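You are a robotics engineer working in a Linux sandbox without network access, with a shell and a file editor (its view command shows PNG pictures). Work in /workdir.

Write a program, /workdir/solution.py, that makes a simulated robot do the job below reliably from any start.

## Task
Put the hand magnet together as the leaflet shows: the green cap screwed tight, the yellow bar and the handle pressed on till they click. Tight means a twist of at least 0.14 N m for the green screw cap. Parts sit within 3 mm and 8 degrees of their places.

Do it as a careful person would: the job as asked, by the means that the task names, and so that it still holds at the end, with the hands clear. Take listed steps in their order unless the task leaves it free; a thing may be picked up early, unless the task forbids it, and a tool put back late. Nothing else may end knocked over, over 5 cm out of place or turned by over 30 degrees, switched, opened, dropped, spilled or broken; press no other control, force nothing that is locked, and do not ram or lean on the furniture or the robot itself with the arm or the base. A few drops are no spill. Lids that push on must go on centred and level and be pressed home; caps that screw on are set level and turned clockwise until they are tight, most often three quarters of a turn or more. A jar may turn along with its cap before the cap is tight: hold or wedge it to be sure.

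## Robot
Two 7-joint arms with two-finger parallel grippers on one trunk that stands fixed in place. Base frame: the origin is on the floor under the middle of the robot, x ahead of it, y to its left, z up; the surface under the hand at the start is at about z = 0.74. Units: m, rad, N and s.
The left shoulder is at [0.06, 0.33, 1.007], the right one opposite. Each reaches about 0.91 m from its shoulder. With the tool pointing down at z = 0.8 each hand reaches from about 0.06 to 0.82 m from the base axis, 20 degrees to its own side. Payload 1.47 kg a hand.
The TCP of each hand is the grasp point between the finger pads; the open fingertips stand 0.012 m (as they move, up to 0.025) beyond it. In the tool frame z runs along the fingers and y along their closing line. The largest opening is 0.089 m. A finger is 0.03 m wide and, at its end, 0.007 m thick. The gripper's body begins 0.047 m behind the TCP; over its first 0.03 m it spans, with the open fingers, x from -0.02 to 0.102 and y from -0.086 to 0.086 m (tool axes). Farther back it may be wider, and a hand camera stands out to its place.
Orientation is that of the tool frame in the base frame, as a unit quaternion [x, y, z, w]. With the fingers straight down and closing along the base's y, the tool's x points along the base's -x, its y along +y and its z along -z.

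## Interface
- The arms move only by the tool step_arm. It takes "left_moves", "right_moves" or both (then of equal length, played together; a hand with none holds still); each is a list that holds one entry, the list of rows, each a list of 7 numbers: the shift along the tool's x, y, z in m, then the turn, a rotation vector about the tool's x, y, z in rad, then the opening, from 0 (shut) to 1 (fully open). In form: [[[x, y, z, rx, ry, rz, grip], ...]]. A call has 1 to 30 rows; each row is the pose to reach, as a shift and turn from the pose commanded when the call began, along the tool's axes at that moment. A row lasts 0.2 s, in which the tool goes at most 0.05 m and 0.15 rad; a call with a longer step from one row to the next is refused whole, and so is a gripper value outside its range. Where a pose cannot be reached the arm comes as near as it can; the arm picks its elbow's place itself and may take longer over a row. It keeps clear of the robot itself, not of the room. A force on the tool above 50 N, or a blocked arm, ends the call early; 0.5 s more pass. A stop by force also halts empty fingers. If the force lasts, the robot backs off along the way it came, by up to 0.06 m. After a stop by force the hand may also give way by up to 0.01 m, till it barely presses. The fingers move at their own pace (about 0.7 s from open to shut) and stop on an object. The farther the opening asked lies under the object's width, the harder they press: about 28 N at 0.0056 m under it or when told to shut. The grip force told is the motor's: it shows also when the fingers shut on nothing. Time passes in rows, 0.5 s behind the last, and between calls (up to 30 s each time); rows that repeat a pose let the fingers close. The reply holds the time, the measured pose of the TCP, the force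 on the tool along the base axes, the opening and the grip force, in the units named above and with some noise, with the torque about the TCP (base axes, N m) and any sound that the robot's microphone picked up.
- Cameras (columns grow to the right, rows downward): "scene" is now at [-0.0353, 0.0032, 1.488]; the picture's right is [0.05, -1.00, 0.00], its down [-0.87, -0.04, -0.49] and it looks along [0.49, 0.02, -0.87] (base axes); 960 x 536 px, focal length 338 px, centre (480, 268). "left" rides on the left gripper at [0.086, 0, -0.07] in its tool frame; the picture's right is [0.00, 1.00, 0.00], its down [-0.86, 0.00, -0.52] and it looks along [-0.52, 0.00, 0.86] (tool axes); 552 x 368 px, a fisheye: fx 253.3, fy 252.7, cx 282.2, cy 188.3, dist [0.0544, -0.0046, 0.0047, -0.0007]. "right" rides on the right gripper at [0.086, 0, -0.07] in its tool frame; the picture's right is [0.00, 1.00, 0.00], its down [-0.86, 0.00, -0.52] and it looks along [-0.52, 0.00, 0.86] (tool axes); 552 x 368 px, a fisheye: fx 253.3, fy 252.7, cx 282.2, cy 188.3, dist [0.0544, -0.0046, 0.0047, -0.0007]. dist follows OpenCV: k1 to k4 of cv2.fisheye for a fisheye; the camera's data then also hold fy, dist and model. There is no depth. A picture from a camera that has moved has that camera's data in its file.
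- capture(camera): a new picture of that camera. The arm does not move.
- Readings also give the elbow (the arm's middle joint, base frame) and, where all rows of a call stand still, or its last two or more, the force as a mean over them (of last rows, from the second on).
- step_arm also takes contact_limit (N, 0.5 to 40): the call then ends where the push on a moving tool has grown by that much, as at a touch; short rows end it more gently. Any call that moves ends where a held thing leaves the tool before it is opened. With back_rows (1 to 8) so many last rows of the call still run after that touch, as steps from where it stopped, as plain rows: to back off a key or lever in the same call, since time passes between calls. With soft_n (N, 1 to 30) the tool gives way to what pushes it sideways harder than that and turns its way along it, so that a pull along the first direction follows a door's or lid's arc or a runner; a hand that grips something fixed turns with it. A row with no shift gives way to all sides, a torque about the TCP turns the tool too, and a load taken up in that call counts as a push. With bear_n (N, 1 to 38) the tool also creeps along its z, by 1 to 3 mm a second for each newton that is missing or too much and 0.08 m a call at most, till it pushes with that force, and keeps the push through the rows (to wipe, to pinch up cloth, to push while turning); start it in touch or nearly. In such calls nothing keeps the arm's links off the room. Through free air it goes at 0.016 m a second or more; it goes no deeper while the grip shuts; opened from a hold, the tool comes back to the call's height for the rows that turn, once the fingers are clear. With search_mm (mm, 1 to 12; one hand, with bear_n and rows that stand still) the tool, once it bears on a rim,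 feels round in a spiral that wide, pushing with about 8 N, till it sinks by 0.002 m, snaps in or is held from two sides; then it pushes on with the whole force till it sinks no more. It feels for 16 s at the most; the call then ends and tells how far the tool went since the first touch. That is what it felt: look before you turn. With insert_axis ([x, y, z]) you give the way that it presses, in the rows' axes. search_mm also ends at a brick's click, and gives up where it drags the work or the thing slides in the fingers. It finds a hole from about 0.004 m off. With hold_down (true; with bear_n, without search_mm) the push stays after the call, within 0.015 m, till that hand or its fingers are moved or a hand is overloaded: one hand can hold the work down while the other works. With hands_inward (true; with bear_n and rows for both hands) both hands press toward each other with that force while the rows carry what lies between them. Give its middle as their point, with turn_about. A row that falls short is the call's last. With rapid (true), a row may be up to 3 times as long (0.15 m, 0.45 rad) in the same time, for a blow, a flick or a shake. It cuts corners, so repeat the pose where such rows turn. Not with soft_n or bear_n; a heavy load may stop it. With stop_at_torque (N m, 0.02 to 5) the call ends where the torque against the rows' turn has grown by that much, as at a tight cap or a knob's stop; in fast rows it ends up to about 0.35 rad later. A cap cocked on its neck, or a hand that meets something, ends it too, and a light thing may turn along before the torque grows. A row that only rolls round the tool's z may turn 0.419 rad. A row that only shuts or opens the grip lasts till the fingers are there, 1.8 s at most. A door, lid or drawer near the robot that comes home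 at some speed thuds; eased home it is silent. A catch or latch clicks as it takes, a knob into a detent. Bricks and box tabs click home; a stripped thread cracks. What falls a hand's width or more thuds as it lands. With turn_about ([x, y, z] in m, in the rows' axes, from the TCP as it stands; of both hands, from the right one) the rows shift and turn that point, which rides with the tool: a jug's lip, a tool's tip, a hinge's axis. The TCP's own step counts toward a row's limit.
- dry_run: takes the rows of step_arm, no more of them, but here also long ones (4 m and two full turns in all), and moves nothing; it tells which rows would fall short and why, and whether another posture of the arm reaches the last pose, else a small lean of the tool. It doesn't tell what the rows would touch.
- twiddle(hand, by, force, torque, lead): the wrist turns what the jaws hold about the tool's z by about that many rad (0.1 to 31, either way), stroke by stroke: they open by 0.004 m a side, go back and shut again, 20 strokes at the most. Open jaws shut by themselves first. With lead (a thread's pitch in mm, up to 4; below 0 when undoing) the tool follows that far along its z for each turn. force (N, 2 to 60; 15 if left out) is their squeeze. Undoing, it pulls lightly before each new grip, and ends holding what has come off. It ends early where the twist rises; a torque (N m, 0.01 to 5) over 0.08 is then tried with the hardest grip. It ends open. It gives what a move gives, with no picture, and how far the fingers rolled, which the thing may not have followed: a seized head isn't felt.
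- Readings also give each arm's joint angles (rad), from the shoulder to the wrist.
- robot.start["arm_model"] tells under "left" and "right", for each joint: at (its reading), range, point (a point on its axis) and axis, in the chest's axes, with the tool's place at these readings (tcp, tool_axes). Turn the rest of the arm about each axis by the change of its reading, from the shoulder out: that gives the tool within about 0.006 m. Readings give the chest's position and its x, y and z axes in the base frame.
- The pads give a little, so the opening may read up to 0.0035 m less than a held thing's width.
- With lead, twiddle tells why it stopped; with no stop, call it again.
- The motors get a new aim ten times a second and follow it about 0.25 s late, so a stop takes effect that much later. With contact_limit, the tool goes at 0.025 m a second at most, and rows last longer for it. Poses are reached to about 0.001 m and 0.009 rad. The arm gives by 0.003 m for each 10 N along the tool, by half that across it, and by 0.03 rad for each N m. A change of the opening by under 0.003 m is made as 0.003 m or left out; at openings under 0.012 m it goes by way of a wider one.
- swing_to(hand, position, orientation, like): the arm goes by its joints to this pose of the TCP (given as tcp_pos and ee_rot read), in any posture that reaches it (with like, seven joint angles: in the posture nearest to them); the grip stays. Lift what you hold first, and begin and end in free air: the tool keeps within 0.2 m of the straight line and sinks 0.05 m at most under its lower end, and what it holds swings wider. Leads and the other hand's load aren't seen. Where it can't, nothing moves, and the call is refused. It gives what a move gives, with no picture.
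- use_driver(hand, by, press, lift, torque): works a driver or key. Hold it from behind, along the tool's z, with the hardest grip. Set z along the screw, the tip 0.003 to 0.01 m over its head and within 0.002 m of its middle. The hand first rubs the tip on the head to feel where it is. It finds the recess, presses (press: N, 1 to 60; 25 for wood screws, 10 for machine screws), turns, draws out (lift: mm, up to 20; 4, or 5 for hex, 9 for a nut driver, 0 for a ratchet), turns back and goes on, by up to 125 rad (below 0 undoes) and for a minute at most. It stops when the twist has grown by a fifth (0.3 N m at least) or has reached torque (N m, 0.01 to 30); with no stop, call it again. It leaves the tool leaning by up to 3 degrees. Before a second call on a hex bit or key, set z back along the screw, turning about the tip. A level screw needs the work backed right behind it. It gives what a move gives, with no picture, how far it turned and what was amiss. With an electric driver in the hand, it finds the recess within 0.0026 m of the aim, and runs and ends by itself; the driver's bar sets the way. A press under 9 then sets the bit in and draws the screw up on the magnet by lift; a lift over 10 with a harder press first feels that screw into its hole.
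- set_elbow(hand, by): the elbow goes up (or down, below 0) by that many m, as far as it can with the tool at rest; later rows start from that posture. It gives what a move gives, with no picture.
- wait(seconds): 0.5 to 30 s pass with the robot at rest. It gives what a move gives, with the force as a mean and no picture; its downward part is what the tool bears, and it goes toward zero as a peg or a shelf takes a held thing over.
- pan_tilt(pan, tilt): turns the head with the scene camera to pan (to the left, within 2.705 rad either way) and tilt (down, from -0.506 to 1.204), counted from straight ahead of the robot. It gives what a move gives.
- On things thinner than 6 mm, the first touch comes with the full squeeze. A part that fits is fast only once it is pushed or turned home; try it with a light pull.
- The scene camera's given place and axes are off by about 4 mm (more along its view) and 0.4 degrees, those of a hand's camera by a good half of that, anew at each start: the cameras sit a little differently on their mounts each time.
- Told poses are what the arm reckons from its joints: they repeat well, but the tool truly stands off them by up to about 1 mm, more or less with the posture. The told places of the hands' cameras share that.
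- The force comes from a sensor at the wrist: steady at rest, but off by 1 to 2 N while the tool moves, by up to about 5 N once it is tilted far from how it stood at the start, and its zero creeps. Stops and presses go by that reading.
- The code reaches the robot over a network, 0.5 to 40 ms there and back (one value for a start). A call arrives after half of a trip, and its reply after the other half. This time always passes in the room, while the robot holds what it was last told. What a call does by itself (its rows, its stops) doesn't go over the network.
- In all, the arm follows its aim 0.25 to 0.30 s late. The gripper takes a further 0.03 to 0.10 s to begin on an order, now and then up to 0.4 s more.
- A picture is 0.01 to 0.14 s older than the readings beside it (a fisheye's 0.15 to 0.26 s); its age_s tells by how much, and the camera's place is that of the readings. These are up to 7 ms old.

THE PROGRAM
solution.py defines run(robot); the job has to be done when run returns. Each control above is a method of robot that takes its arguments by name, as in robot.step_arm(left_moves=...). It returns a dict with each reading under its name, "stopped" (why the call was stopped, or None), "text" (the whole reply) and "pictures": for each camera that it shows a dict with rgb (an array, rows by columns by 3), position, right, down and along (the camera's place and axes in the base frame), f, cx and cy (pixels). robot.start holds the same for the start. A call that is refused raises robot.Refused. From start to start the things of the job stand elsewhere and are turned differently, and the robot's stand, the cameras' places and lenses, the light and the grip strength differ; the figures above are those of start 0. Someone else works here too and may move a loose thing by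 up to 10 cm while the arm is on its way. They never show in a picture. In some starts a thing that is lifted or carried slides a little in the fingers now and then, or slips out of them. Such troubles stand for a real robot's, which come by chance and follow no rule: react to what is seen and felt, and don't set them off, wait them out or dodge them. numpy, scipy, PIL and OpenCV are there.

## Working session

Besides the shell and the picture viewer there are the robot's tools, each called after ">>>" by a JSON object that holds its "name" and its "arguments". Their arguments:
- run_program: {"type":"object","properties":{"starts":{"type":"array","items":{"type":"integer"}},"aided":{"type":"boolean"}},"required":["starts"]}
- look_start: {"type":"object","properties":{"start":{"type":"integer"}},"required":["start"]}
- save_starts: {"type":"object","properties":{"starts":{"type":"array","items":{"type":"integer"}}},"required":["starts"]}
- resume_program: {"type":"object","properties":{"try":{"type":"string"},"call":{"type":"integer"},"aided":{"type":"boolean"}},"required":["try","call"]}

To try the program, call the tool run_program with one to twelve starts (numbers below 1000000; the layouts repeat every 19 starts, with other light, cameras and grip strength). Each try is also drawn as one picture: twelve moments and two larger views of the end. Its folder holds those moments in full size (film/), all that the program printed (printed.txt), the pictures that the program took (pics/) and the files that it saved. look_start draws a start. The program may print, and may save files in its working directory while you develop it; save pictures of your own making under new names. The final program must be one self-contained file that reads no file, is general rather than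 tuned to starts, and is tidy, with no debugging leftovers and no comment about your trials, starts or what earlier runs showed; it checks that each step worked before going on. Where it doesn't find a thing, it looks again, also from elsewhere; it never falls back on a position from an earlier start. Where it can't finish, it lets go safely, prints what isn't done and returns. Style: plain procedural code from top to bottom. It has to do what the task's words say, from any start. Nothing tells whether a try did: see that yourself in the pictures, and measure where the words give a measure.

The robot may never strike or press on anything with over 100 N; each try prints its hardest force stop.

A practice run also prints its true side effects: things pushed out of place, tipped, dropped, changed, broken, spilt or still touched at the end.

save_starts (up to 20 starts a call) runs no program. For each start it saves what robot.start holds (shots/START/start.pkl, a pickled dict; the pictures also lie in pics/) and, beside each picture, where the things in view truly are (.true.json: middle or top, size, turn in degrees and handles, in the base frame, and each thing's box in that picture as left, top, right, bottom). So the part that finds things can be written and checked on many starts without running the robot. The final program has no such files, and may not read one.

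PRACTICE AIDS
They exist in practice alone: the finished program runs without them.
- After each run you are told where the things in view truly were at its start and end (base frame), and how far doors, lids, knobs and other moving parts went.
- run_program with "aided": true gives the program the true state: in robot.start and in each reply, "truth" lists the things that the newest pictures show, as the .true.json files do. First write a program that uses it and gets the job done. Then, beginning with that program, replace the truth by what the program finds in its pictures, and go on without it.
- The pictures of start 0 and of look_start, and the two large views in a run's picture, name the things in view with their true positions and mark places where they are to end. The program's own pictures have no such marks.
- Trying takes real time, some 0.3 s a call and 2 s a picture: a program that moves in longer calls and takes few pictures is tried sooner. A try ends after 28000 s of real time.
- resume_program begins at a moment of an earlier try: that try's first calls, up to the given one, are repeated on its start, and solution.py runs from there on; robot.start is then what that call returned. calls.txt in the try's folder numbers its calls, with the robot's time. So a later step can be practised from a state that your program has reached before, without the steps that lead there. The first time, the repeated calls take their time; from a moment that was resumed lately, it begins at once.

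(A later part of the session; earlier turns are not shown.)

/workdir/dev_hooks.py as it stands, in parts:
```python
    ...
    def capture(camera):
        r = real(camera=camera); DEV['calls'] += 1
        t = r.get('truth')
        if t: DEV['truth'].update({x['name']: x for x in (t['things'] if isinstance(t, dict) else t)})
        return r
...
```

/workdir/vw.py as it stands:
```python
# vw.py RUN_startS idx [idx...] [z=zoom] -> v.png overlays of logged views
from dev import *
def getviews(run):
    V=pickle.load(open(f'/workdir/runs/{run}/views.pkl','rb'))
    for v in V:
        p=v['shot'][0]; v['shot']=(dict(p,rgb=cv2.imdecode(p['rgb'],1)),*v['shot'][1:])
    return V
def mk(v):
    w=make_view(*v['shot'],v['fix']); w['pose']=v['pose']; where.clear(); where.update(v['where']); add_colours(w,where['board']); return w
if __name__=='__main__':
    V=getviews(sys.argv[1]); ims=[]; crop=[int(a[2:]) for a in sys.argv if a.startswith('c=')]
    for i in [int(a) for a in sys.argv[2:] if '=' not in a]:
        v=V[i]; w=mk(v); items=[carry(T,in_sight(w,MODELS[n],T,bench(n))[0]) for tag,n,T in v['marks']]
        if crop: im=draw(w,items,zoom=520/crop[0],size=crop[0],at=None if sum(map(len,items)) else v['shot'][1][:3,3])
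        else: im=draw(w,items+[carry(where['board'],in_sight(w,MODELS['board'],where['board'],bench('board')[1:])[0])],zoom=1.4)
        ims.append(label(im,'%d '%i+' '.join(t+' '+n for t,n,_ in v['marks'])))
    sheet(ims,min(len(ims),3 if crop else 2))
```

>>> {"name": "run_program", "arguments": {"starts": [97,98,99,101,103,104,105,106,107,108,109,110]}}

```text
start 97: the program ran to its end; ended at 643 s after 367 calls; force stops 0; side effects: none; picture: runs/044_start97/film.png
truly, at the start (base frame, m): brass pull rod middle [0.375, 0.147, 0.801], turned -105.0 degrees; ring magnet middle [0.401, 0.32, 0.755], turned 69.0 degrees; buffer ring middle [0.25, 0.041, 0.744], turned -24.0 degrees; return spring middle [0.456, 0.024, 0.765], turned -22.0 degrees; green screw cap middle [0.463, -0.126, 0.757], turned -75.0 degrees; yellow release bar middle [0.312, 0.213, 0.757], turned 60.0 degrees; bow handle middle [0.366, -0.05, 0.769], turned 107.0 degrees; magnet can middle [0.44, 0.08, 0.782], turned -90.0 degrees; magnet work board middle [0.41, 0.08, 0.754], turned -90.0 degrees; bright steel tab middle [0.575, -0.381, 0.764], turned -90.0 degrees; hand magnet leaflet middle [0.724, 0.058, 0.873], turned -77.0 degrees; black plastic sleeve middle [0.575, -0.417, 0.761], turned -90.0 degrees; black plastic sleeve middle [0.625, -0.399, 0.761], turned -90.0 degrees; rusty reject tab middle [0.575, -0.453, 0.764], turned -90.0 degrees; bright steel tab middle [0.625, -0.435, 0.764], turned -90.0 degrees; bright steel tab middle [0.575, -0.489, 0.764], turned -90.0 degrees
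truly, at the end (base frame, m): brass pull rod middle [0.442, 0.078, 0.807], turned -108.0 degrees; green screw cap middle [0.442, 0.079, 0.811], turned -43.0 degrees; yellow release bar middle [0.442, 0.078, 0.86], turned 89.0 degrees; bow handle middle [0.442, 0.079, 0.862], turned 90.0 degrees; bright steel tab middle [0.575, -0.489, 0.764], turned -90.0 degrees; rusty reject tab middle [0.575, -0.453, 0.764], turned -90.0 degrees; blue pack middle [0.58, -0.62, 0.755], turned -90.0 degrees

start 98: the program ran to its end; ended at 648 s after 369 calls; force stops 0; side effects: none; picture: runs/044_start98/film.png
truly, at the start (base frame, m): brass pull rod middle [0.368, 0.4, 0.752], turned -171.0 degrees; ring magnet middle [0.467, 0.277, 0.755], turned 70.0 degrees; buffer ring middle [0.37, 0.099, 0.753], turned 165.0 degrees; return spring middle [0.467, -0.032, 0.765], turned 142.0 degrees; green screw cap middle [0.332, 0.006, 0.757], turned -106.0 degrees; yellow release bar middle [0.274, -0.089, 0.748], turned 102.0 degrees; bow handle middle [0.45, -0.219, 0.764], turned 10.0 degrees; magnet can middle [0.44, 0.03, 0.782], turned -90.0 degrees; magnet work board middle [0.41, 0.03, 0.754], turned -90.0 degrees; hand magnet leaflet middle [0.686, -0.025, 0.873], turned -98.0 degrees; bright steel tab middle [0.575, -0.431, 0.764], turned -90.0 degrees
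truly, at the end (base frame, m): brass pull rod middle [0.441, 0.03, 0.807], turned 108.0 degrees; green screw cap middle [0.441, 0.029, 0.811], turned -95.0 degrees; yellow release bar middle [0.441, 0.03, 0.86], turned -90.0 degrees; bow handle middle [0.441, 0.029, 0.862], turned 90.0 degrees; bright steel tab middle [0.575, -0.539, 0.764], turned -90.0 degrees; rusty reject tab middle [0.575, -0.503, 0.764], turned -90.0 degrees; black plastic sleeve middle [0.575, -0.467, 0.761], turned -90.0 degrees

start 99: the program ran to its end; ended at 1515 s after 917 calls; force stops 0; side effects: hm can tipped; picture: runs/044_start99/film.png
truly, at the start (base frame, m): brass pull rod middle [0.464, -0.089, 0.801], turned 161.0 degrees; ring magnet middle [0.386, 0.029, 0.754], turned -62.0 degrees; buffer ring middle [0.355, 0.213, 0.744], turned 175.0 degrees; return spring middle [0.519, -0.059, 0.765], turned 54.0 degrees; green screw cap middle [0.569, -0.176, 0.757], turned -117.0 degrees; yellow release bar middle [0.375, -0.127, 0.748], turned 87.0 degrees; bow handle middle [0.489, 0.14, 0.77], turned 89.0 degrees; magnet can middle [0.54, 0.03, 0.782], turned -90.0 degrees; magnet work board middle [0.51, 0.03, 0.754], turned -90.0 degrees
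truly, at the end (base frame, m): brass pull rod middle [0.533, 0.058, 0.81], turned 150.0 degrees; green screw cap middle [0.532, 0.059, 0.814], turned -137.0 degrees; yellow release bar middle [0.522, 0.088, 0.852], turned 58.0 degrees; bow handle middle [0.447, 0.177, 0.769], turned 38.0 degrees
Not done: handle (too many calls).

start 101: the program ran to its end; ended at 699 s after 407 calls; force stops 0; side effects: none; picture: runs/044_start101/film.png
truly, at the start (base frame, m): brass pull rod middle [0.474, -0.225, 0.801], turned 92.0 degrees; ring magnet middle [0.425, 0.038, 0.755], turned -90.0 degrees; buffer ring middle [0.507, 0.027, 0.753], turned -108.0 degrees; return spring middle [0.534, 0.08, 0.765], turned -98.0 degrees; green screw cap middle [0.547, -0.295, 0.757], turned 121.0 degrees; yellow release bar middle [0.455, -0.094, 0.757], turned 100.0 degrees; bow handle middle [0.437, -0.314, 0.765], turned 4.0 degrees; magnet can middle [0.54, -0.07, 0.782], turned -90.0 degrees; magnet work board middle [0.51, -0.07, 0.754], turned -90.0 degrees; black plastic sleeve middle [0.675, -0.567, 0.761], turned -90.0 degrees
truly, at the end (base frame, m): brass pull rod middle [0.542, -0.069, 0.807], turned 112.0 degrees; ring magnet middle [0.542, -0.069, 0.764], turned -105.0 degrees; buffer ring middle [0.543, -0.069, 0.774], turned -138.0 degrees; return spring middle [0.541, -0.068, 0.795], turned -119.0 degrees; green screw cap middle [0.542, -0.069, 0.811], turned 124.0 degrees; yellow release bar middle [0.542, -0.069, 0.86], turned 90.0 degrees; bow handle middle [0.542, -0.069, 0.862], turned 89.0 degrees

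start 103: the program ran to its end; ended at 651 s after 370 calls; force stops 0; side effects: none; picture: runs/044_start103/film.png
truly, at the start (base frame, m): brass pull rod middle [0.353, -0.016, 0.801], turned -12.0 degrees; ring magnet middle [0.392, 0.14, 0.755], turned 120.0 degrees; buffer ring middle [0.336, -0.206, 0.752], turned -81.0 degrees; return spring middle [0.393, 0.21, 0.765], turned 180.0 degrees; green screw cap middle [0.492, -0.11, 0.757], turned 71.0 degrees; yellow release bar middle [0.478, 0.045, 0.757], turned 9.0 degrees; bow handle middle [0.414, -0.281, 0.767], turned 50.0 degrees; magnet can middle [0.49, -0.02, 0.782], turned -90.0 degrees; magnet work board middle [0.46, -0.02, 0.754], turned -90.0 degrees
truly, at the end (base frame, m): green screw cap middle [0.492, -0.019, 0.811], turned 52.0 degrees; yellow release bar middle [0.492, -0.019, 0.86], turned 90.0 degrees; bow handle middle [0.492, -0.018, 0.862], turned 91.0 degrees

start 104: the program ran to its end; ended at 593 s after 333 calls; force stops 0; side effects: none; picture: runs/044_start104/film.png
truly, at the start (base frame, m): brass pull rod middle [0.531, 0.441, 0.751], turned 178.0 degrees; ring magnet middle [0.476, 0.019, 0.755], turned -19.0 degrees; buffer ring middle [0.599, 0.137, 0.753], turned -90.0 degrees; return spring middle [0.386, -0.031, 0.756], turned -40.0 degrees; green screw cap middle [0.621, -0.103, 0.757], turned -114.0 degrees; yellow release bar middle [0.473, -0.057, 0.757], turned 93.0 degrees; bow handle middle [0.441, -0.161, 0.764], turned -34.0 degrees; magnet can middle [0.59, 0.08, 0.782], turned -90.0 degrees; magnet work board middle [0.56, 0.08, 0.754], turned -90.0 degrees
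truly, at the end (base frame, m): brass pull rod middle [0.592, 0.082, 0.807], turned 162.0 degrees; ring magnet middle [0.593, 0.082, 0.764], turned -14.0 degrees; buffer ring middle [0.593, 0.082, 0.774], turned 166.0 degrees; return spring middle [0.594, 0.083, 0.795], turned -38.0 degrees; green screw cap middle [0.592, 0.082, 0.811], turned -123.0 degrees; yellow release bar middle [0.592, 0.082, 0.86], turned 90.0 degrees; bow handle middle [0.592, 0.082, 0.862], turned 88.0 degrees

start 105: the program ran to its end; ended at 620 s after 352 calls; force stops 0; side effects: none; picture: runs/044_start105/film.png
truly, at the start (base frame, m): brass pull rod middle [0.457, 0.284, 0.801], turned -73.0 degrees; ring magnet middle [0.571, 0.328, 0.755], turned -26.0 degrees; buffer ring middle [0.442, 0.147, 0.753], turned 12.0 degrees; return spring middle [0.543, 0.031, 0.765], turned 134.0 degrees; green screw cap middle [0.551, -0.068, 0.757], turned -39.0 degrees; yellow release bar middle [0.526, 0.176, 0.757], turned -148.0 degrees; bow handle middle [0.427, 0.048, 0.764], turned 29.0 degrees; magnet can middle [0.59, 0.08, 0.782], turned -90.0 degrees; magnet work board middle [0.56, 0.08, 0.754], turned -90.0 degrees
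truly, at the end (base frame, m): brass pull rod middle [0.592, 0.08, 0.807], turned -100.0 degrees; green screw cap middle [0.592, 0.08, 0.811], turned 12.0 degrees; yellow release bar middle [0.592, 0.08, 0.86], turned 90.0 degrees; bow handle middle [0.592, 0.079, 0.862], turned -91.0 degrees

start 106: the program ran to its end; ended at 620 s after 364 calls; force stops 0; side effects: none; picture: runs/044_start106/film.png
truly, at the start (base frame, m): brass pull rod middle [0.438, 0.291, 0.751], turned 173.0 degrees; ring magnet middle [0.446, 0.13, 0.755], turned 104.0 degrees; buffer ring middle [0.366, -0.191, 0.753], turned -147.0 degrees; return spring middle [0.314, 0.135, 0.765], turned 59.0 degrees; green screw cap middle [0.299, 0.012, 0.757], turned 75.0 degrees; yellow release bar middle [0.271, -0.216, 0.751], turned 61.0 degrees; bow handle middle [0.33, -0.34, 0.764], turned -138.0 degrees; hand magnet leaflet middle [0.661, -0.14, 0.873], turned -91.0 degrees; magnet can middle [0.44, -0.07, 0.782], turned -90.0 degrees; magnet work board middle [0.41, -0.07, 0.754], turned -90.0 degrees; bright steel tab middle [0.575, -0.531, 0.764], turned -90.0 degrees; black plastic sleeve middle [0.575, -0.567, 0.761], turned -90.0 degrees; black plastic sleeve middle [0.625, -0.549, 0.761], turned -90.0 degrees; rusty reject tab middle [0.575, -0.603, 0.764], turned -90.0 degrees; bright steel tab middle [0.625, -0.585, 0.764], turned -90.0 degrees
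truly, at the end (base frame, m): green screw cap middle [0.442, -0.068, 0.811], turned 90.0 degrees; yellow release bar middle [0.442, -0.068, 0.86], turned 90.0 degrees; bow handle middle [0.442, -0.068, 0.862], turned 90.0 degrees; bright steel tab middle [0.575, -0.531, 0.764], turned -90.0 degrees; black plastic sleeve middle [0.575, -0.567, 0.761], turned -90.0 degrees; rusty reject tab middle [0.575, -0.603, 0.764], turned -90.0 degrees; bright steel tab middle [0.575, -0.639, 0.764], turned -90.0 degrees

start 107: the program ran to its end; ended at 678 s after 387 calls; force stops 0; side effects: none; picture: runs/044_start107/film.png
truly, at the start (base frame, m): brass pull rod middle [0.51, -0.001, 0.801], turned 103.0 degrees; ring magnet middle [0.377, 0.236, 0.751], turned -3.0 degrees; buffer ring middle [0.539, 0.349, 0.753], turned -80.0 degrees; return spring middle [0.413, 0.038, 0.765], turned 0.0 degrees; green screw cap middle [0.566, -0.096, 0.757], turned 97.0 degrees; yellow release bar middle [0.36, 0.073, 0.748], turned -3.0 degrees; bow handle middle [0.411, -0.151, 0.764], turned -102.0 degrees; magnet can middle [0.54, 0.08, 0.782], turned -90.0 degrees; magnet work board middle [0.51, 0.08, 0.754], turned -90.0 degrees
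truly, at the end (base frame, m): brass pull rod middle [0.542, 0.081, 0.807], turned 105.0 degrees; green screw cap middle [0.542, 0.082, 0.811], turned 103.0 degrees; yellow release bar middle [0.542, 0.081, 0.86], turned 90.0 degrees; bow handle middle [0.542, 0.082, 0.862], turned 90.0 degrees

start 108: the program ran to its end; ended at 624 s after 348 calls; force stops 0; side effects: none; picture: runs/044_start108/film.png
truly, at the start (base frame, m): brass pull rod middle [0.441, 0.184, 0.801], turned -70.0 degrees; ring magnet middle [0.461, 0.281, 0.755], turned 88.0 degrees; buffer ring middle [0.469, -0.079, 0.753], turned 177.0 degrees; return spring middle [0.41, 0.261, 0.765], turned 169.0 degrees; green screw cap middle [0.571, -0.2, 0.757], turned 54.0 degrees; yellow release bar middle [0.419, -0.116, 0.757], turned -117.0 degrees; bow handle middle [0.578, -0.053, 0.773], turned 148.0 degrees; magnet can middle [0.54, 0.03, 0.782], turned -90.0 degrees; magnet work board middle [0.51, 0.03, 0.754], turned -90.0 degrees; bright steel tab middle [0.675, -0.431, 0.764], turned -90.0 degrees
truly, at the end (base frame, m): green screw cap middle [0.542, 0.031, 0.811], turned 55.0 degrees; yellow release bar middle [0.542, 0.031, 0.86], turned 90.0 degrees; bow handle middle [0.542, 0.032, 0.862], turned 90.0 degrees

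start 109: the program ran to its end; ended at 542 s after 307 calls; force stops 0; side effects: none; picture: runs/044_start109/film.png
truly, at the start (base frame, m): brass pull rod middle [0.534, 0.381, 0.792], turned 65.0 degrees; ring magnet middle [0.426, 0.098, 0.755], turned 84.0 degrees; buffer ring middle [0.569, 0.008, 0.753], turned -96.0 degrees; return spring middle [0.536, 0.129, 0.765], turned 115.0 degrees; green screw cap middle [0.496, -0.215, 0.754], turned -88.0 degrees; yellow release bar middle [0.406, 0.032, 0.757], turned 111.0 degrees; bow handle middle [0.422, -0.083, 0.769], turned 178.0 degrees; magnet can middle [0.54, 0.08, 0.782], turned -90.0 degrees; magnet work board middle [0.51, 0.08, 0.754], turned -90.0 degrees; bright steel tab middle [0.675, -0.381, 0.764], turned -90.0 degrees; black plastic sleeve middle [0.675, -0.417, 0.761], turned -90.0 degrees; rusty reject tab middle [0.675, -0.453, 0.764], turned -90.0 degrees; black plastic sleeve middle [0.725, -0.399, 0.761], turned -90.0 degrees
truly, at the end (base frame, m): brass pull rod middle [0.542, 0.081, 0.807], turned 31.0 degrees; green screw cap middle [0.542, 0.082, 0.811], turned -34.0 degrees; yellow release bar middle [0.542, 0.081, 0.86], turned 90.0 degrees; bow handle middle [0.542, 0.082, 0.862], turned 90.0 degrees

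start 110: the program ran to its end; ended at 534 s after 298 calls; force stops 0; side effects: none; picture: runs/044_start110/film.png
truly, at the start (base frame, m): brass pull rod middle [0.587, 0.151, 0.801], turned 119.0 degrees; ring magnet middle [0.495, 0.28, 0.755], turned -175.0 degrees; buffer ring middle [0.436, -0.059, 0.751], turned -68.0 degrees; return spring middle [0.399, -0.012, 0.756], turned -176.0 degrees; green screw cap middle [0.589, -0.054, 0.757], turned -112.0 degrees; yellow release bar middle [0.489, -0.122, 0.757], turned -134.0 degrees; bow handle middle [0.531, -0.209, 0.764], turned 127.0 degrees; magnet can middle [0.59, 0.08, 0.782], turned -90.0 degrees; magnet work board middle [0.56, 0.08, 0.754], turned -90.0 degrees
truly, at the end (base frame, m): brass pull rod middle [0.592, 0.08, 0.807], turned 102.0 degrees; green screw cap middle [0.592, 0.08, 0.811], turned -127.0 degrees; yellow release bar middle [0.592, 0.08, 0.86], turned 90.0 degrees; bow handle middle [0.592, 0.08, 0.862], turned 91.0 degrees
```

```bash
cd /workdir && python digest.py 044 | cut -c1-420
```

```text
--- 97 layout 2
   s:cap.81 s:han.63 s:rod.82 s:bar.62 s:mag.87 s:buf.76 s:spr.66
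   ROD@37 [l 0/0] t788 sit.61
   MAGNET@65 [l 0/0] t826 ring1.0/0.0/-1.72
   BUFFER@90 [r 0/0] THUD STOP((right hand): the held thing left the tool; the commanded pose is now ) LOST s:buf.81 [l 0/0] gap-0.980_left_[0.22_0.06_0.81] [r 0/0] t826 ring1.0/0.0/-0.74
   SPRING@152 [l 0/0] t827 sit.65
   CAP@181 [r 0/0] there.05 s:cap.80 [l 0/0] t807 sit.72 cap815.1/0.9 TQ cap811.3/0.9
   BAR@267 [l 15/75] t850 sit.70 h-59 h0 SNAP24
   HANDLE@314 [l 3/100] hand0.30/0.59 goal.24 t807 sit.69 h47 h1 SNAP24 END992s
--- 98 layout 3
   s:cap.78 s:han.53 s:rod.68 s:bar.64 s:mag.87 s:buf.81 s:spr.60
   ROD@36 [l 52/45] t788 sit.61
   MAGNET@65 [l 0/0] t827 ring1.0/0.0/-1.70
   BUFFER@90 [l 0/0] t826 ring1.0/0.0/-0.75
   SPRING@115 [l 0/0] t826 sit.68
   CAP@141 [l 0/0] t807 sit.72 cap814.5/1.4 TQ cap810.6/1.2
   BAR@202 [r 15/75] t850 sit.58 h90 h-1 SNAP17
   HANDLE@252 [r 18/90 aside] s:han.63 [r 13/90 aside] s:han.65 [l 3/100] t804 sit.69 h58 h1 SNAP31 END1008s
--- 99 layout 4
   s:cap.79 s:han.67 s:rod.81 s:bar.62 s:mag.88 s:buf.78 s:spr.64
   ROD@36 [r 0/0] t788 sit.53
   MAGNET@61 [l 12/15] t827 ring1.0/0.0/-1.65
   BUFFER@89 [l 0/0] t826 ring1.0/0.0/-0.59
   SPRING@114 [r 0/0] hand0.46/0.61 t827 sit.67
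   CAP@143 [r 0/0] t812 sit.68 cap814.5/0.2 TQ cap810.5/0.3
   BAR@204 [r 15/75] t848 sit.62 h15 h0 SNAP24
   HANDLE@253 [l 12/90 aside] s:han.70 [r 3/100] hand0.40/0.62 goal.28 t816 hand0.48/0.60 goal.30 t816 hand0.40/0.60 goal.35 t816 hand0.48/0.61 goal.33 t816 hand0.48/0.60 goal.04 t877 hand0.44/0.62 goal.04 t877 goal.04 t876 goal.06 t876 hand0.40/0.59 goal.12 t825 hand0.41/0.59 goal.04 t826 hand0.41/0.60 goal.06 t825 hand0.40/0.60 goal.08 t825 hand0.39/0.59 replan3 goal.02 t826 s:han.69 [r 3/100] goal.01 t825 goal.07 
--- 101 layout 6
   s:cap.74 s:han.63 s:rod.74 s:bar.59 s:mag.76 s:buf.76 s:spr.54
   ROD@39 [r 0/0] t789 sit.50
   MAGNET@64 [r 0/0] goal.37 t826 ring1.0/0.0/-1.93
   BUFFER@89 [r 0/0] t826 ring1.0/0.0/-0.88
   SPRING@114 [l 0/0] hand0.38/0.38 t862 hand0.36/0.36 t827 sit.49
   CAP@150 [r 0/0] there.09 s:cap.79 [r 0/0] goal.35 t808 sit.68 cap814.2/0.8 TQ cap811.7/0.8
   BAR@235 [r 24/105] hand0.61/0.76 replan-99 s:bar.57 [r 0/90] t850 sit.61 h32 h1 SNAP24
   HANDLE@322 [r 17/90 aside] s:han.65 [r 3/100] t817 t817 t804 sit.65 h0 SNAP31 END1099s
--- 103 layout 8
   s:cap.84 s:han.62 s:rod.88 s:bar.64 s:mag.85 s:buf.79 s:spr.63
   ROD@37 [r 0/0] t788 sit.58
   MAGNET@62 [l 0/0] t826 ring1.0/0.0/-1.80
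   BUFFER@90 [l 22/15] t827 ring1.0/0.0/-0.79
   SPRING@116 [l 0/0] t826 sit.68
   CAP@142 [r 0/0] there.04 s:cap.81 [r 0/0] t811 sit.70 cap815.2/0.8 TQ cap811./1.5
   BAR@228 [r 0/90 aside] s:bar.62 [l 0/90] t857 t851 sit.60 h89 h-0 SNAP17
   HANDLE@317 [r 14/90] t806 sit.69 h-60 h-0 SNAP24 END983s
--- 104 layout 9
   s:cap.80 s:han.57 s:rod.68 s:bar.59 s:mag.84 s:buf.81 s:spr.56
   ROD@36 [l 53/45] hand0.54/0.65 t789 sit.47
   MAGNET@66 [l 0/0] THUD STOP(in row 5 (left hand): the held thing left the tool; the commanded pose) LOST s:mag.84 [l 0/0] t826 ring1.0/0.0/-1.80
   BUFFER@118 [l 0/0] t826 ring1.0/0.0/-0.83
   SPRING@143 [l 0/0] hand0.35/0.35 t826 sit.54
   CAP@169 [r 0/0] t806 sit.69 cap814.4/0.6 TQ cap810.9/1.4
   BAR@233 [r 0/90] t850 sit.61 h16 h-0 SNAP24
   HANDLE@282 [r 8/100] hand0.22/0.61 replan5 t817 t806 sit.70 h2 SNAP31 END919s
--- 105 layout 10
   s:cap.81 s:han.72 s:rod.69 s:bar.60 s:mag.82 s:buf.75 s:spr.68
   ROD@39 [l 0/0] STOP(in row 4 (left hand): the held thing left the tool; the commanded pose) LOST s:rod.71 [l 0/0] t788 sit.45
   MAGNET@91 [l 0/0] goal.39 t826 ring1.0/0.0/-1.81
   BUFFER@116 [l 0/0] hand0.40/0.40 t826 ring1.0/0.0/-0.85
   SPRING@141 [l 0/0] hand0.40/0.40 t826 sit.58
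   CAP@167 [l 0/0] goal.38 t811 sit.65 cap814.1/12.6 TQ cap811.5/1.0
   BAR@228 [l 0/90] hand0.65/0.74 t850 sit.50 h-30 h-0 SNAP17
   HANDLE@275 [r 2/100] THUD STOP(in row 6 (right hand): the held thing left the tool; the commanded pos) LOST s:han.62 [r 7/100] hand0.21/0.59 replan4 t806 sit.68 h1 SNAP31 END979s
--- 106 layout 11
   s:cap.77 s:han.69 s:rod.73 s:bar.76 s:mag.82 s:buf.91 s:spr.52
   ROD@37 [l 54/45] t788 sit.47
   MAGNET@67 [l 0/0] t826 ring1.0/0.0/-1.64
   BUFFER@92 [r 0/0] hand0.42/0.42 t827 ring1.0/0.0/-0.81
   SPRING@119 [r 0/0] t827 sit.59
   CAP@145 [r 0/0] t807 sit.71 cap814.6/1.3 TQ cap811./0.8
   BAR@206 [r 27/45] hand0.54/0.80 replan5 goal.30 t846 sit.66 h13 h1 SNAP24
   HANDLE@256 [l 7/90] STOP(in row 6 (left hand): the held thing left the tool; the commanded pose) LOST s:han.67 [l 7/90] STOP(in row 6 (left hand): the held thing left the tool; the commanded pose) LOST s:han.64 [r 22/81] t805 sit.69 h-43 h-0 SNAP17 END997s
--- 107 layout 12
   s:cap.80 s:han.23 s:rod.81 s:bar.71 s:mag.82 s:buf.77 s:spr.68
   ROD@38 s:han.64 s:han.71 [l 0/0] t788 sit.62
   MAGNET@99 [r 4/15] t827 ring1.0/0.0/-1.74
   BUFFER@127 [l 0/0] t826 ring1.0/0.0/-0.91
   SPRING@154 [l 0/0] t827 sit.64
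   CAP@180 [r 0/0] t808 sit.75 cap815.5/1.1 TQ cap811.9/1.1
   BAR@244 [l 0/90 aside] s:bar.67 [l 0/90] t857 t851 sit.56 h-30 h-1 SNAP17
   HANDLE@339 [l 8/100] t806 sit.65 h-29 h0 SNAP17 END1004s
--- 108 layout 13
   s:cap.71 s:han.63 s:rod.72 s:bar.49 s:mag.80 s:buf.82 s:spr.58
   ROD@35 [l 0/0] t788 sit.57
   MAGNET@62 [l 0/0] t827 ring1.0/0.0/-2.24
   BUFFER@87 [r 0/0] t826 ring1.0/0.0/-1.05
   SPRING@115 [l 0/0] t826 sit.59
   CAP@143 [r 0/0] t812 sit.73 cap815.7/0.6 TQ cap811.7/0.4
   BAR@207 [l 0/90] t849 sit.64 h-30 h-0 SNAP17
   HANDLE@257 [r 9/90 aside] s:han.63 [r 3/100] goal.21 t818 goal.38 t805 sit.65 h-13 h-0 SNAP24 END985s
--- 109 layout 14
   s:cap.75 s:han.68 s:rod.79 s:bar.61 s:mag.86 s:buf.84 s:spr.61
   ROD@36 [l 0/0] t788 sit.51
   MAGNET@63 [l 0/0] t827 ring1.0/0.0/-1.88
   BUFFER@88 [l 0/0] t827 ring1.0/0.0/-0.78
   SPRING@113 [l 0/0] hand0.44/0.44 t826 sit.62
   CAP@139 [r 12/0] t807 sit.65 cap815.1/0.4 TQ cap811.2/0.8
   BAR@202 [l 0/90] t849 sit.53 h-30 h0 SNAP24
   HANDLE@253 [r 3/100] goal.26 t805 sit.69 h-14 h-0 SNAP31 END886s
--- 110 layout 15
   s:cap.83 s:han.72 s:rod.82 s:bar.63 s:mag.86 s:buf.80 s:spr.62
   ROD@37 [l 0/0] t788 sit.62
   MAGNET@65 [l 0/0] t827 ring1.0/0.0/-1.74
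   BUFFER@90 [l 11/45] hand0.52/0.63 t826 ring1.0/0.0/-0.80
   SPRING@117 [l 0/0] t826 sit.67
   CAP@143 [l 0/0] t806 sit.72 cap814.7/0.6 TQ cap811./1.4
   BAR@204 [r 7/75] hand0.54/0.73 replan5 t850 sit.63 h14 h1 SNAP31
   HANDLE@259 [r 3/100] t805 sit.71 h-1 SNAP24 END891s
```

```bash
cd /workdir && sed -n '/===== handle/,$p' runs/044_start99/log.txt | cut -c1-250 | head -120
```

```text
===== handle after call 253 real 777s
PLAN handle left merit 15.2 pick lean 12 place lean 90 cam up 0.00 heading -999 open 0.027 depth 12.0 aside -0.0 hold 0.006 low 0.836 [ 0.44  0.18 -0.01  2.1   0.07  1.06 -1.2 ] None
    #254 446s swing_to right  [ 493.5 -394.  1034.3] F [0.6, 0.4, -0.3] T [-0.04, 0.08, 0.02] w 0.0 21.0   [ 0.1 -0.2 -0.2  2.  -0.1  1.3 -1.6]
    #255 449s swing_to right  [ 221.7 -550.3 1019.2] F [0.2, 0.0, -0.5] T [0.01, 0.02, 0.04] w 0.0 21.3   [-0.5 -0.8 -0.3  2.5 -0.2  1.4 -2.2]
    #256 450s step_arm left  [ 218.7  549.3 1018.9] F [-0.2, -0.7, -0.7] T [0.1, -0.03, 0.02] w 0.0265 0.0   
    #257 453s swing_to left  [455.8 139.9 928.8] F [0.1, -0.9, -0.6] T [0.12, 0.03, -0.01] w 0.0265 0.1   [ 0.4  0.1  0.1  2.   0.1  1.2 -1.2]
    #258 455s step_arm left  [456.2 137.8 866.3] F [0.0, -0.5, -0.4] T [0.07, 0.02, 0.0] w 0.0265 0.1   
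  view 36 left drift [-1.27 -1.58  0.3 ] [-0.01  0.15  0.07] board 0.74 n 269
there 0.60 handle [489.9 141.9 769.2] tilt 102.1 yaw 88.9 
    #261 460s step_arm left {'contact_limit': 4} [450.4 142.8 820.9] F [-0.1, -0.8, -0.2] T [0.11, 0.01, -0.01] w 0.0265 0.0   
  view 37 left drift [-1.08 -1.35  0.23] [-0.02  0.15  0.01] board 0.74 n 215
there 0.46 handle [489.9 142.6 768.9] tilt 102.5 yaw 89.0 
    #264 462s step_arm left  [450.3 142.6 821. ] F [-0.1, -0.7, -0.3] T [0.09, 0.01, -0.01] w 0.0265 0.0   
    #265 463s step_arm left  [450.5 142.5 821.8] F [-0.5, -0.9, 1.4] T [0.13, -0.19, -0.03] w 0.0109 27.6   
    #266 466s step_arm left  [450.7 142.8 972. ] F [0.0, -0.6, -1.5] T [0.09, 0.03, 0.0] w 0.0109 27.9   
    #267 468s swing_to left  [450.2 215.1 972.1] F [0.1, -0.7, -0.9] T [0.14, 0.02, 0.02] w 0.0109 27.8   [ 0.4 -0.2 -0.   2.2 -0.2  1.2 -2.7]
    #268 470s step_arm left  [450.  214.7 845.1] F [0.0, -0.6, -1.3] T [0.14, 0.01, 0.02] w 0.0109 27.9   
    #269 473s step_arm left {'contact_limit': 3} [450.5 215.  823.4] F [-0.2, -0.8, -0.1] T [0.14, 0.0, 0.02] w 0.0109 28.1  stopped in row 14 (left hand): the force on the tool changed by as much as was asked; the commanded pose now l 
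    #270 474s step_arm left  [450.5 215.  823.3] F [0.1, -0.7, -0.2] T [0.1, 0.01, 0.02] w 0.0183 0.1   
    #271 475s step_arm left  [448.9 206.1 866.8] F [0.1, -1.1, -0.6] T [0.17, 0.02, 0.02] w 0.0183 0.0   
    #272 476s step_arm left  [448.9 206.2 866.8] F [0.1, -1.0, -0.6] T [0.17, 0.02, 0.02] w 0.0183 0.1   
    #273 478s step_arm left  [447.6 206.1 997.8] F [0.0, -0.8, -0.6] T [0.13, 0.01, 0.02] w 0.0183 0.0   
    #274 481s swing_to left  [449.7 179.1 995.9] F [0.0, -0.4, -0.8] T [0.05, -0.01, 0.02] w 0.0183 0.0   [ 0.4 -0.2  0.   2.1 -0.1  1.2 -1. ]
    #275 483s swing_to left  [450.8 152.7 995.3] F [0.0, -0.7, -0.6] T [0.1, 0.0, 0.01] w 0.0183 0.1   [ 0.4 -0.1  0.1  2.1 -0.1  1.2  0.7]
    #276 486s swing_to left  [450.7 126.3 994.6] F [0.1, -0.6, -0.2] T [0.07, 0.01, 0.01] w 0.0183 0.1   [ 0.4 -0.1  0.1  2.1  0.   1.2  2.3]
    #277 487s step_arm left  [451.  126.1 989.9] F [0.1, -0.4, -0.2] T [0.06, 0.02, 0.01] w 0.0183 0.0   
    #280 491s step_arm left  [451.4 125.7 990. ] F [-0.1, -0.5, -0.5] T [0.08, -0.01, 0.02] w 0.0183 0.1   
    #283 495s step_arm left  [451.2 126.1 989.7] F [0.1, -0.6, -0.5] T [0.08, 0.02, 0.01] w 0.0183 0.1   
    #286 499s step_arm left  [451.2 126.2 989.9] F [-0.1, -0.9, -0.4] T [0.13, 0.01, 0.01] w 0.0183 0.1   
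  view 38 left drift [-2.19 -1.09 -0.92] [-0.1  -0.13  0.04] board 0.67 n 480
  view 39 left drift [-2.19 -0.87  0.18] [-0.06  0.04 -0.02] board 0.67 n 548
  view 40 left drift [-2.05 -1.35 -0.15] [0.03 0.06 0.02] board 0.68 n 391
  view 41 left drift [-2.53 -0.97  0.18] [-0.06  0.   -0.03] board 0.73 n 761
search 0.70 handle [448.7 173.8 769.9] tilt 103.1 yaw -1.1 
PLAN handle right merit 19.2 pick lean 3 place lean 100 cam up 0.00 heading 105 open 0.033 depth 7.2 aside 0.0 hold 0.105 low 0.801 [ 0.79  0.56  0.07  1.72 -0.    0.82  0.87] [ 0.85  0.24  0.03  2.41 -2.52  1.35  1.28]
    #289 509s swing_to left  [ 223.5  550.4 1020.3] F [0.0, -0.4, -0.3] T [0.06, 0.0, 0.02] w 0.0183 0.0   [-0.5 -0.8 -0.3  2.5 -0.2  1.4 -2.2]
    #290 511s step_arm right  [ 221.2 -550.1 1019.5] F [0.4, 0.0, -0.5] T [0.0, 0.04, 0.03] w 0.0328 0.0   
    #291 514s swing_to right  [ 497.1 -343.7 1029.7] F [0.2, 0.0, -0.5] T [0.0, 0.0, 0.03] w 0.0328 0.1   [ 0.1 -0.2 -0.1  2.  -0.1  1.2 -0.7]
    #292 517s swing_to right  [448.9 123.2 925.4] F [0.4, -0.3, -0.4] T [0.05, 0.04, 0.03] w 0.0328 0.1   [ 0.8  0.4  0.1  1.6 -0.   1.1  0.9]
    #293 518s step_arm right  [448.9 123.2 821.7] F [0.3, 0.0, -0.4] T [0.02, 0.02, 0.03] w 0.0328 0.0   
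  view 42 right drift [-1.75  1.44  1.23] [-0.01 -0.13  0.1 ] board 0.70 n 261
there 0.66 handle [448.1 173.9 769.2] tilt 103.0 yaw -1.2 
    #296 523s step_arm right {'contact_limit': 4} [449.4 124.6 774.5] F [0.3, 0.0, -0.3] T [0.01, 0.02, 0.03] w 0.0328 0.2   
  view 43 right drift [-1.73  1.8   1.46] [-0.   -0.16  0.05] board 0.73 n 216
there 0.59 handle [448.6 173.9 769.3] tilt 103.0 yaw -1.3 
    #299 525s step_arm right  [449.4 124.6 774.8] F [0.3, -0.1, -0.2] T [0.02, 0.03, 0.03] w 0.0328 0.1   
    #300 526s step_arm right  [449.4 124.6 774.8] F [0.2, 0.0, -0.4] T [0.02, 0.01, 0.03] w 0.0179 27.6   
    #301 528s step_arm right  [449.3 124.3 924.6] F [0.4, 0.1, -1.3] T [-0.02, 0.05, 0.03] w 0.0179 27.9   
    #302 530s swing_to right  [ 516.6 -113.6  965.6] F [0.2, 0.2, -0.8] T [-0.06, -0.01, 0.0] w 0.0179 27.4   [ 0.7  0.1  0.   2.  -0.9  1.2  0.7]
    #303 532s swing_to right  [ 565.  -100.6  998.5] F [0.0, 0.1, -0.9] T [-0.02, -0.06, 0.02] w 0.0179 28.2   [ 0.8  0.2  0.   2.2 -1.7  1.2  1. ]
    #304 533s swing_to right  [526.2  25.5 999.4] F [-0.5, 0.0, -0.9] T [0.02, -0.06, 0.01] w 0.0175 28.0   [ 0.8  0.2  0.   2.4 -2.5  1.3  1.3]
    #305 534s step_arm right  [525.7  25.8 984.7] F [-0.5, 0.0, -1.3] T [0.02, -0.11, 0.03] w 0.0175 28.1   
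  view 44 right drift [1.   0.7  1.13] [-0.16 -0.07  0.18] board 0.59 n 55
in hand handle [0.4  0.62] [ 0.9 -0.1 -3.7][-3.3  2.5 -0.1]
held handle [542.9  30.8 939.8] tilt 3.2 yaw 107.8 
goal 0.28 cap [540.6  30.7 811. ] tilt 0.0 yaw -164.6 
    #308 538s step_arm right  [525.9  26.5 987. ] F [-0.3, 0.1, -1.0] T [0.02, -0.08, 0.01] w 0.0175 27.9   
    #309 540s step_arm right {'contact_limit': 4} [526.   26.6 937. ] F [-0.6, 0.0, -1.0] T [0.02, -0.07, 0.02] w 0.0175 28.4   
    #310 544s step_arm right {'contact_limit': 3} [526.   26.5 919.5] F [-0.5, 0.1, 0.0] T [-0.01, -0.06, -0.01] w 0.0179 28.2  stopped in row 15 (right hand): the force on the tool changed by as much as was asked; the commanded pose now  
thread handle 0.0 0.0 foot 0.8169 low 0.8010
    #311 546s step_arm right  [526.1  26.4 987.2] F [-0.2, 0.1, -0.9] T [0.02, -0.06, 0.01] w 0.0179 28.2   
    #312 546s step_arm right  [522.4  27.1 985.3] F [-0.3, 0.1, -0.9] T [0.02, -0.05, 0.01] w 0.0175 27.7   
  view 45 right drift [1.06 0.83 1.22] [-0.19 -0.07  0.21] board 0.54 n 56
in hand handle [0.48 0.6 ] [-1.2 -0.4 -2.4][-2.3  0.3  0.2]
held handle [540.2  31.1 940.8] tilt 2.3 yaw 105.5 
goal 0.30 cap [540.7  30.2 811. ] tilt 0.0 yaw -164.6 
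    #315 550s step_arm right  [523.3  27.2 986.9] F [-0.5, 0.1, -1.0] T [0.02, -0.06, 0.0] w 0.0175 27.7   
    #316 553s step_arm right {'contact_limit': 4} [523.5  27.6 937.5] F [-0.5, 0.2, -0.9] T [0.03, -0.06, -0.02] w 0.0175 27.6   
    #317 556s step_arm right {'contact_limit': 3} [523.7  27.5 919.1] F [-0.3, 0.1, 0.0] T [0.0, -0.08, 0.0] w 0.0179 27.8  stopped in row 15 (right hand): the force on the tool changed by as much as was asked; the commanded pose now  
thread handle 0.0011 0.0 foot 0.8167 low 0.8010
    #318 558s step_arm right  [523.3  27.5 987. ] F [-0.3, 0.0, -1.1] T [0.02, -0.07, 0.02] w 0.0179 27.7   
    #319 559s step_arm right  [522.8  26.3 984.8] F [-0.3, 0.2, -0.9] T [0.02, -0.04, -0.04] w 0.0179 28.0   
  view 46 right drift [1.11 0.76 1.28] [-0.17 -0.08  0.2 ] board 0.52 n 57
in hand handle [0.4 0.6] [-0.8 -0.4 -2.5][-2.3  0.3  0. ]
held handle [540.4  31.  940.3] tilt 2.2 yaw 105.3 
goal 0.35 cap [540.8  30.1 811. ] tilt 0.0 yaw -164.6 
    #322 563s step_arm right  [525.8  25.9 986.3] F [-0.4, 0.2, -1.0] T [0.02, -0.06, -0.01] w 0.0179 27.9   
    #323 565s step_arm right {'contact_limit': 4} [525.2  26.2 937.4] F [-0.4, 0.0, -0.9] T [0.02, -0.05, 0.01] w 0.0175 27.6   
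    #324 569s step_arm right {'contact_limit': 3} [525.2  26.2 918.9] F [-0.6, 0.0, 0.1] T [-0.01, -0.05, -0.02] w 0.0179 27.8  stopped in row 15 (right hand): the force on the tool changed by as much as was asked; the commanded pose now  
thread handle -0.0011 0.0 foot 0.8166 low 0.8010
    #325 570s step_arm right  [525.8  25.7 986.4] F [-0.4, 0.1, -1.0] T [0.03, -0.07, 0.0] w 0.0175 27.5   
    #326 571s step_arm right  [522.4  27.  985.3] F [-0.5, 0.2, -1.0] T [0.03, -0.05, -0.03] w 0.0175 28.2   
  view 47 right drift [1.16 0.72 1.34] [-0.16 -0.08  0.18] board 0.53 n 56
in hand handle [0.48 0.61] [-0.8 -0.6 -2.6][-2.3  0.3  0. ]
held handle [540.1  30.9 940.6] tilt 2.2 yaw 105.3 
goal 0.33 cap [540.7  30.2 811. ] tilt 0.0 yaw -164.6 
    #329 575s step_arm right  [522.2  28.4 986.9] F [-0.3, 0.2, -0.9] T [0.03, -0.05, -0.01] w 0.0175 28.0   
    #330 578s step_arm right {'contact_limit': 4} [522.6  28.4 937.3] F [-0.5, 0.0, -0.9] T [0.02, -0.05, 0.01] w 0.0175 27.9   
    #331 581s step_arm right {'contact_limit': 3} [522.9  28.  919.3] F [-0.7, 0.0, 0.3] T [-0.02, -0.02, -0.02] w 0.0175 27.7  stopped in row 15 (right hand): the force on the tool changed by as much as was asked; the commanded pose now  
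thread handle 0.0022 0.0 foot 0.8168 low 0.8010
    #332 583s step_arm right  [523.   27.7 988.7] F [-0.3, 0.0, -0.3] T [0.01, 0.0, 0.01] w 0.0175 28.0   
    #333 584s step_arm right  [522.6  27.2 982.5] F [-0.3, 0.1, -1.0] T [0.03, -0.05, -0.01] w 0.0175 28.2   
  view 48 right drift [0.95 0.51 1.12] [-0.12 -0.07  0.13] board 0.32 n 57
in hand handle [0.48 0.6 ] [-0.9 -0.4 -2.4][-2.1  0.2  0.1]
held handle [539.4  30.9 938.3] tilt 2.1 yaw 105.4 
goal 0.04 cap [540.7  31.6 811. ] tilt 0.0 yaw -164.6 
    #336 587s step_arm right  [525.5  26.3 987. ] F [-0.5, 0.2, -1.0] T [0.03, -0.07, -0.03] w 0.0175 28.2   
    #337 589s step_arm right {'contact_limit': 4} [526.8  27.  980.1] F [-0.5, -0.3, 0.0] T [0.0, -0.04, -0.01] w 0.0175 28.2  stopped in row 4 (right hand): the force on the tool changed by as much as was asked; the commanded pose now l 
thread handle -0.0022 0.0 foot 0.8778 low 0.8010
    #338 589s step_arm right  [525.8  27.  986. ] F [-0.4, 0.1, -1.2] T [0.03, -0.08, -0.01] w 0.0175 28.3   
    #339 590s step_arm right  [521.8  27.1 984.7] F [-0.1, 0.1, -1.0] T [0.02, -0.07, 0.0] w 0.0175 27.5   
  view 49 right drift [0.77 0.95 0.91] [-0.22 -0.05  0.24] board 0.34 n 57
in hand handle [0.44 0.62] [-0.6 -0.4 -2.7][-2.   0.3  0.1]
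held handle [539.1  31.2 939.7] tilt 1.9 yaw 105.6 
goal 0.04 cap [540.6  31.6 811. ] tilt 0.0 yaw -164.6 
    #342 594s step_arm right  [524.1  26.7 987. ] F [-0.6, 0.2, -0.9] T [0.03, -0.06, -0.04] w 0.0175 28.1   
    #343 596s step_arm right {'contact_limit': 4} [524.6  26.8 979.6] F [-0.5, 0.1, -0.7] T [0.03, -0.04, -0.01] w 0.0175 28.0  stopped in row 4 (right hand): the force on the tool changed by as much as was asked; the commanded pose now l 
thread handle 0.0 0.0011 foot 0.8771 low 0.8010
    #344 596s step_arm right  [524.6  26.4 987.3] F [-0.3, 0.2, -1.1] T [0.04, -0.1, -0.02] w 0.0175 28.2   
    #345 597s step_arm right  [522.6  26.3 984.9] F [-0.3, 0.4, -0.9] T [0.03, -0.06, -0.04] w 0.0175 27.3   
  view 50 right drift [0.52 1.14 0.6 ] [-0.26 -0.04  0.29] board 0.35 n 56
in hand handle [0.52 0.59] [-0.6 -0.  -2.8][-1.6  0.5  0.1]
held handle [538.8  30.8 940.4] tilt 1.7 yaw 105.8 
goal 0.04 cap [540.8  31.6 811. ] tilt 0.0 yaw -164.6 
    #348 601s step_arm right  [525.7  28.6 986.2] F [-0.7, 0.2, -1.3] T [0.02, -0.08, -0.03] w 0.0175 27.8   
    #349 602s step_arm right {'contact_limit': 4} [526.1  28.6 978.6] F [-0.4, -0.1, -0.9] T [0.03, -0.06, 0.01] w 0.0179 28.1  stopped in row 4 (right hand): the force on the tool changed by as much as was asked; the commanded pose now l 
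thread handle 0.0 -0.0011 foot 0.8761 low 0.8010
    #350 603s step_arm right  [526.   28.1 986.7] F [-0.3, -0.2, -0.9] T [0.01, -0.06, 0.05] w 0.0179 28.1   
    #351 604s step_arm right  [523.   26.  986.9] F [-0.4, -0.1, -1.1] T [0.04, -0.09, 0.01] w 0.0179 28.2   
  view 51 right drift [0.66 1.24 0.76] [-0.28 -0.04  0.32] board 0.40 n 57
```

```bash
cd /workdir && export OMP_NUM_THREADS=1 && python vw.py 044_start99 44 47 48 52
```

```text
(no output)
```

View /workdir/v.png

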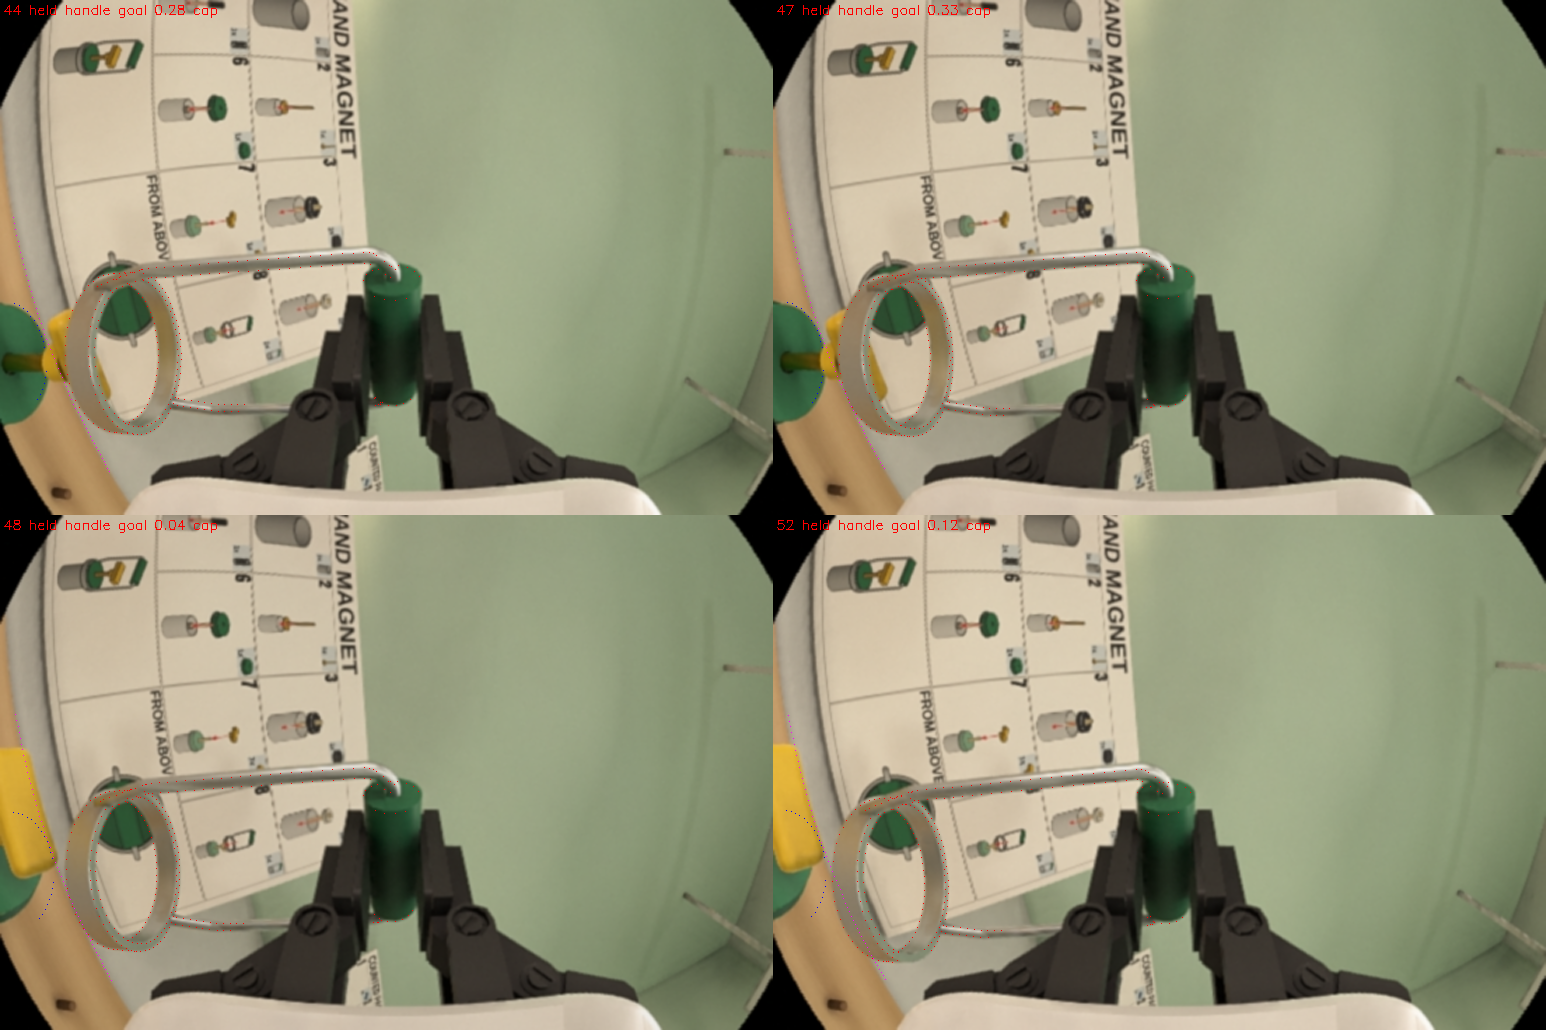

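```bash
cd /workdir && cp solution.py solution_044.py && sed -n '329,333p' runs/044_start99/calls.txt && cat > solution.py <<'EOF'
import numpy as np
from scipy.spatial.transform import Rotation as R
def show(robot,tag):
    w=robot.wait(seconds=0.5)
    r=robot.capture(camera='scene'); t=r['truth']; t=t['things'] if isinstance(t,dict) else t
    print(tag,w['right_tcp_pos'],w['right_force'],w['right_wrist_torque'],w['right_opening'])
    for x in t:
        if x['name'] in ('bow handle','green screw cap','yellow release bar','magnet can'): print('    ',x['name'],x['centre'],x.get('tilt'),x.get('yaw'))
def run(robot):
    show(robot,'start')
    M=R.from_quat(robot.start['right_ee_rot']).as_matrix()
    for k in range(7):
        d=(np.array([0,0,0.01])@M).tolist()
        robot.step_arm(right_moves=[[[*d,0,0,0,0.0]]])
        show(robot,'up%d'%k)
EOF
```

```text
329 575.0 s step_arm
330 577.6 s step_arm
331 581.1 s step_arm
332 582.7 s step_arm
333 583.5 s step_arm
```

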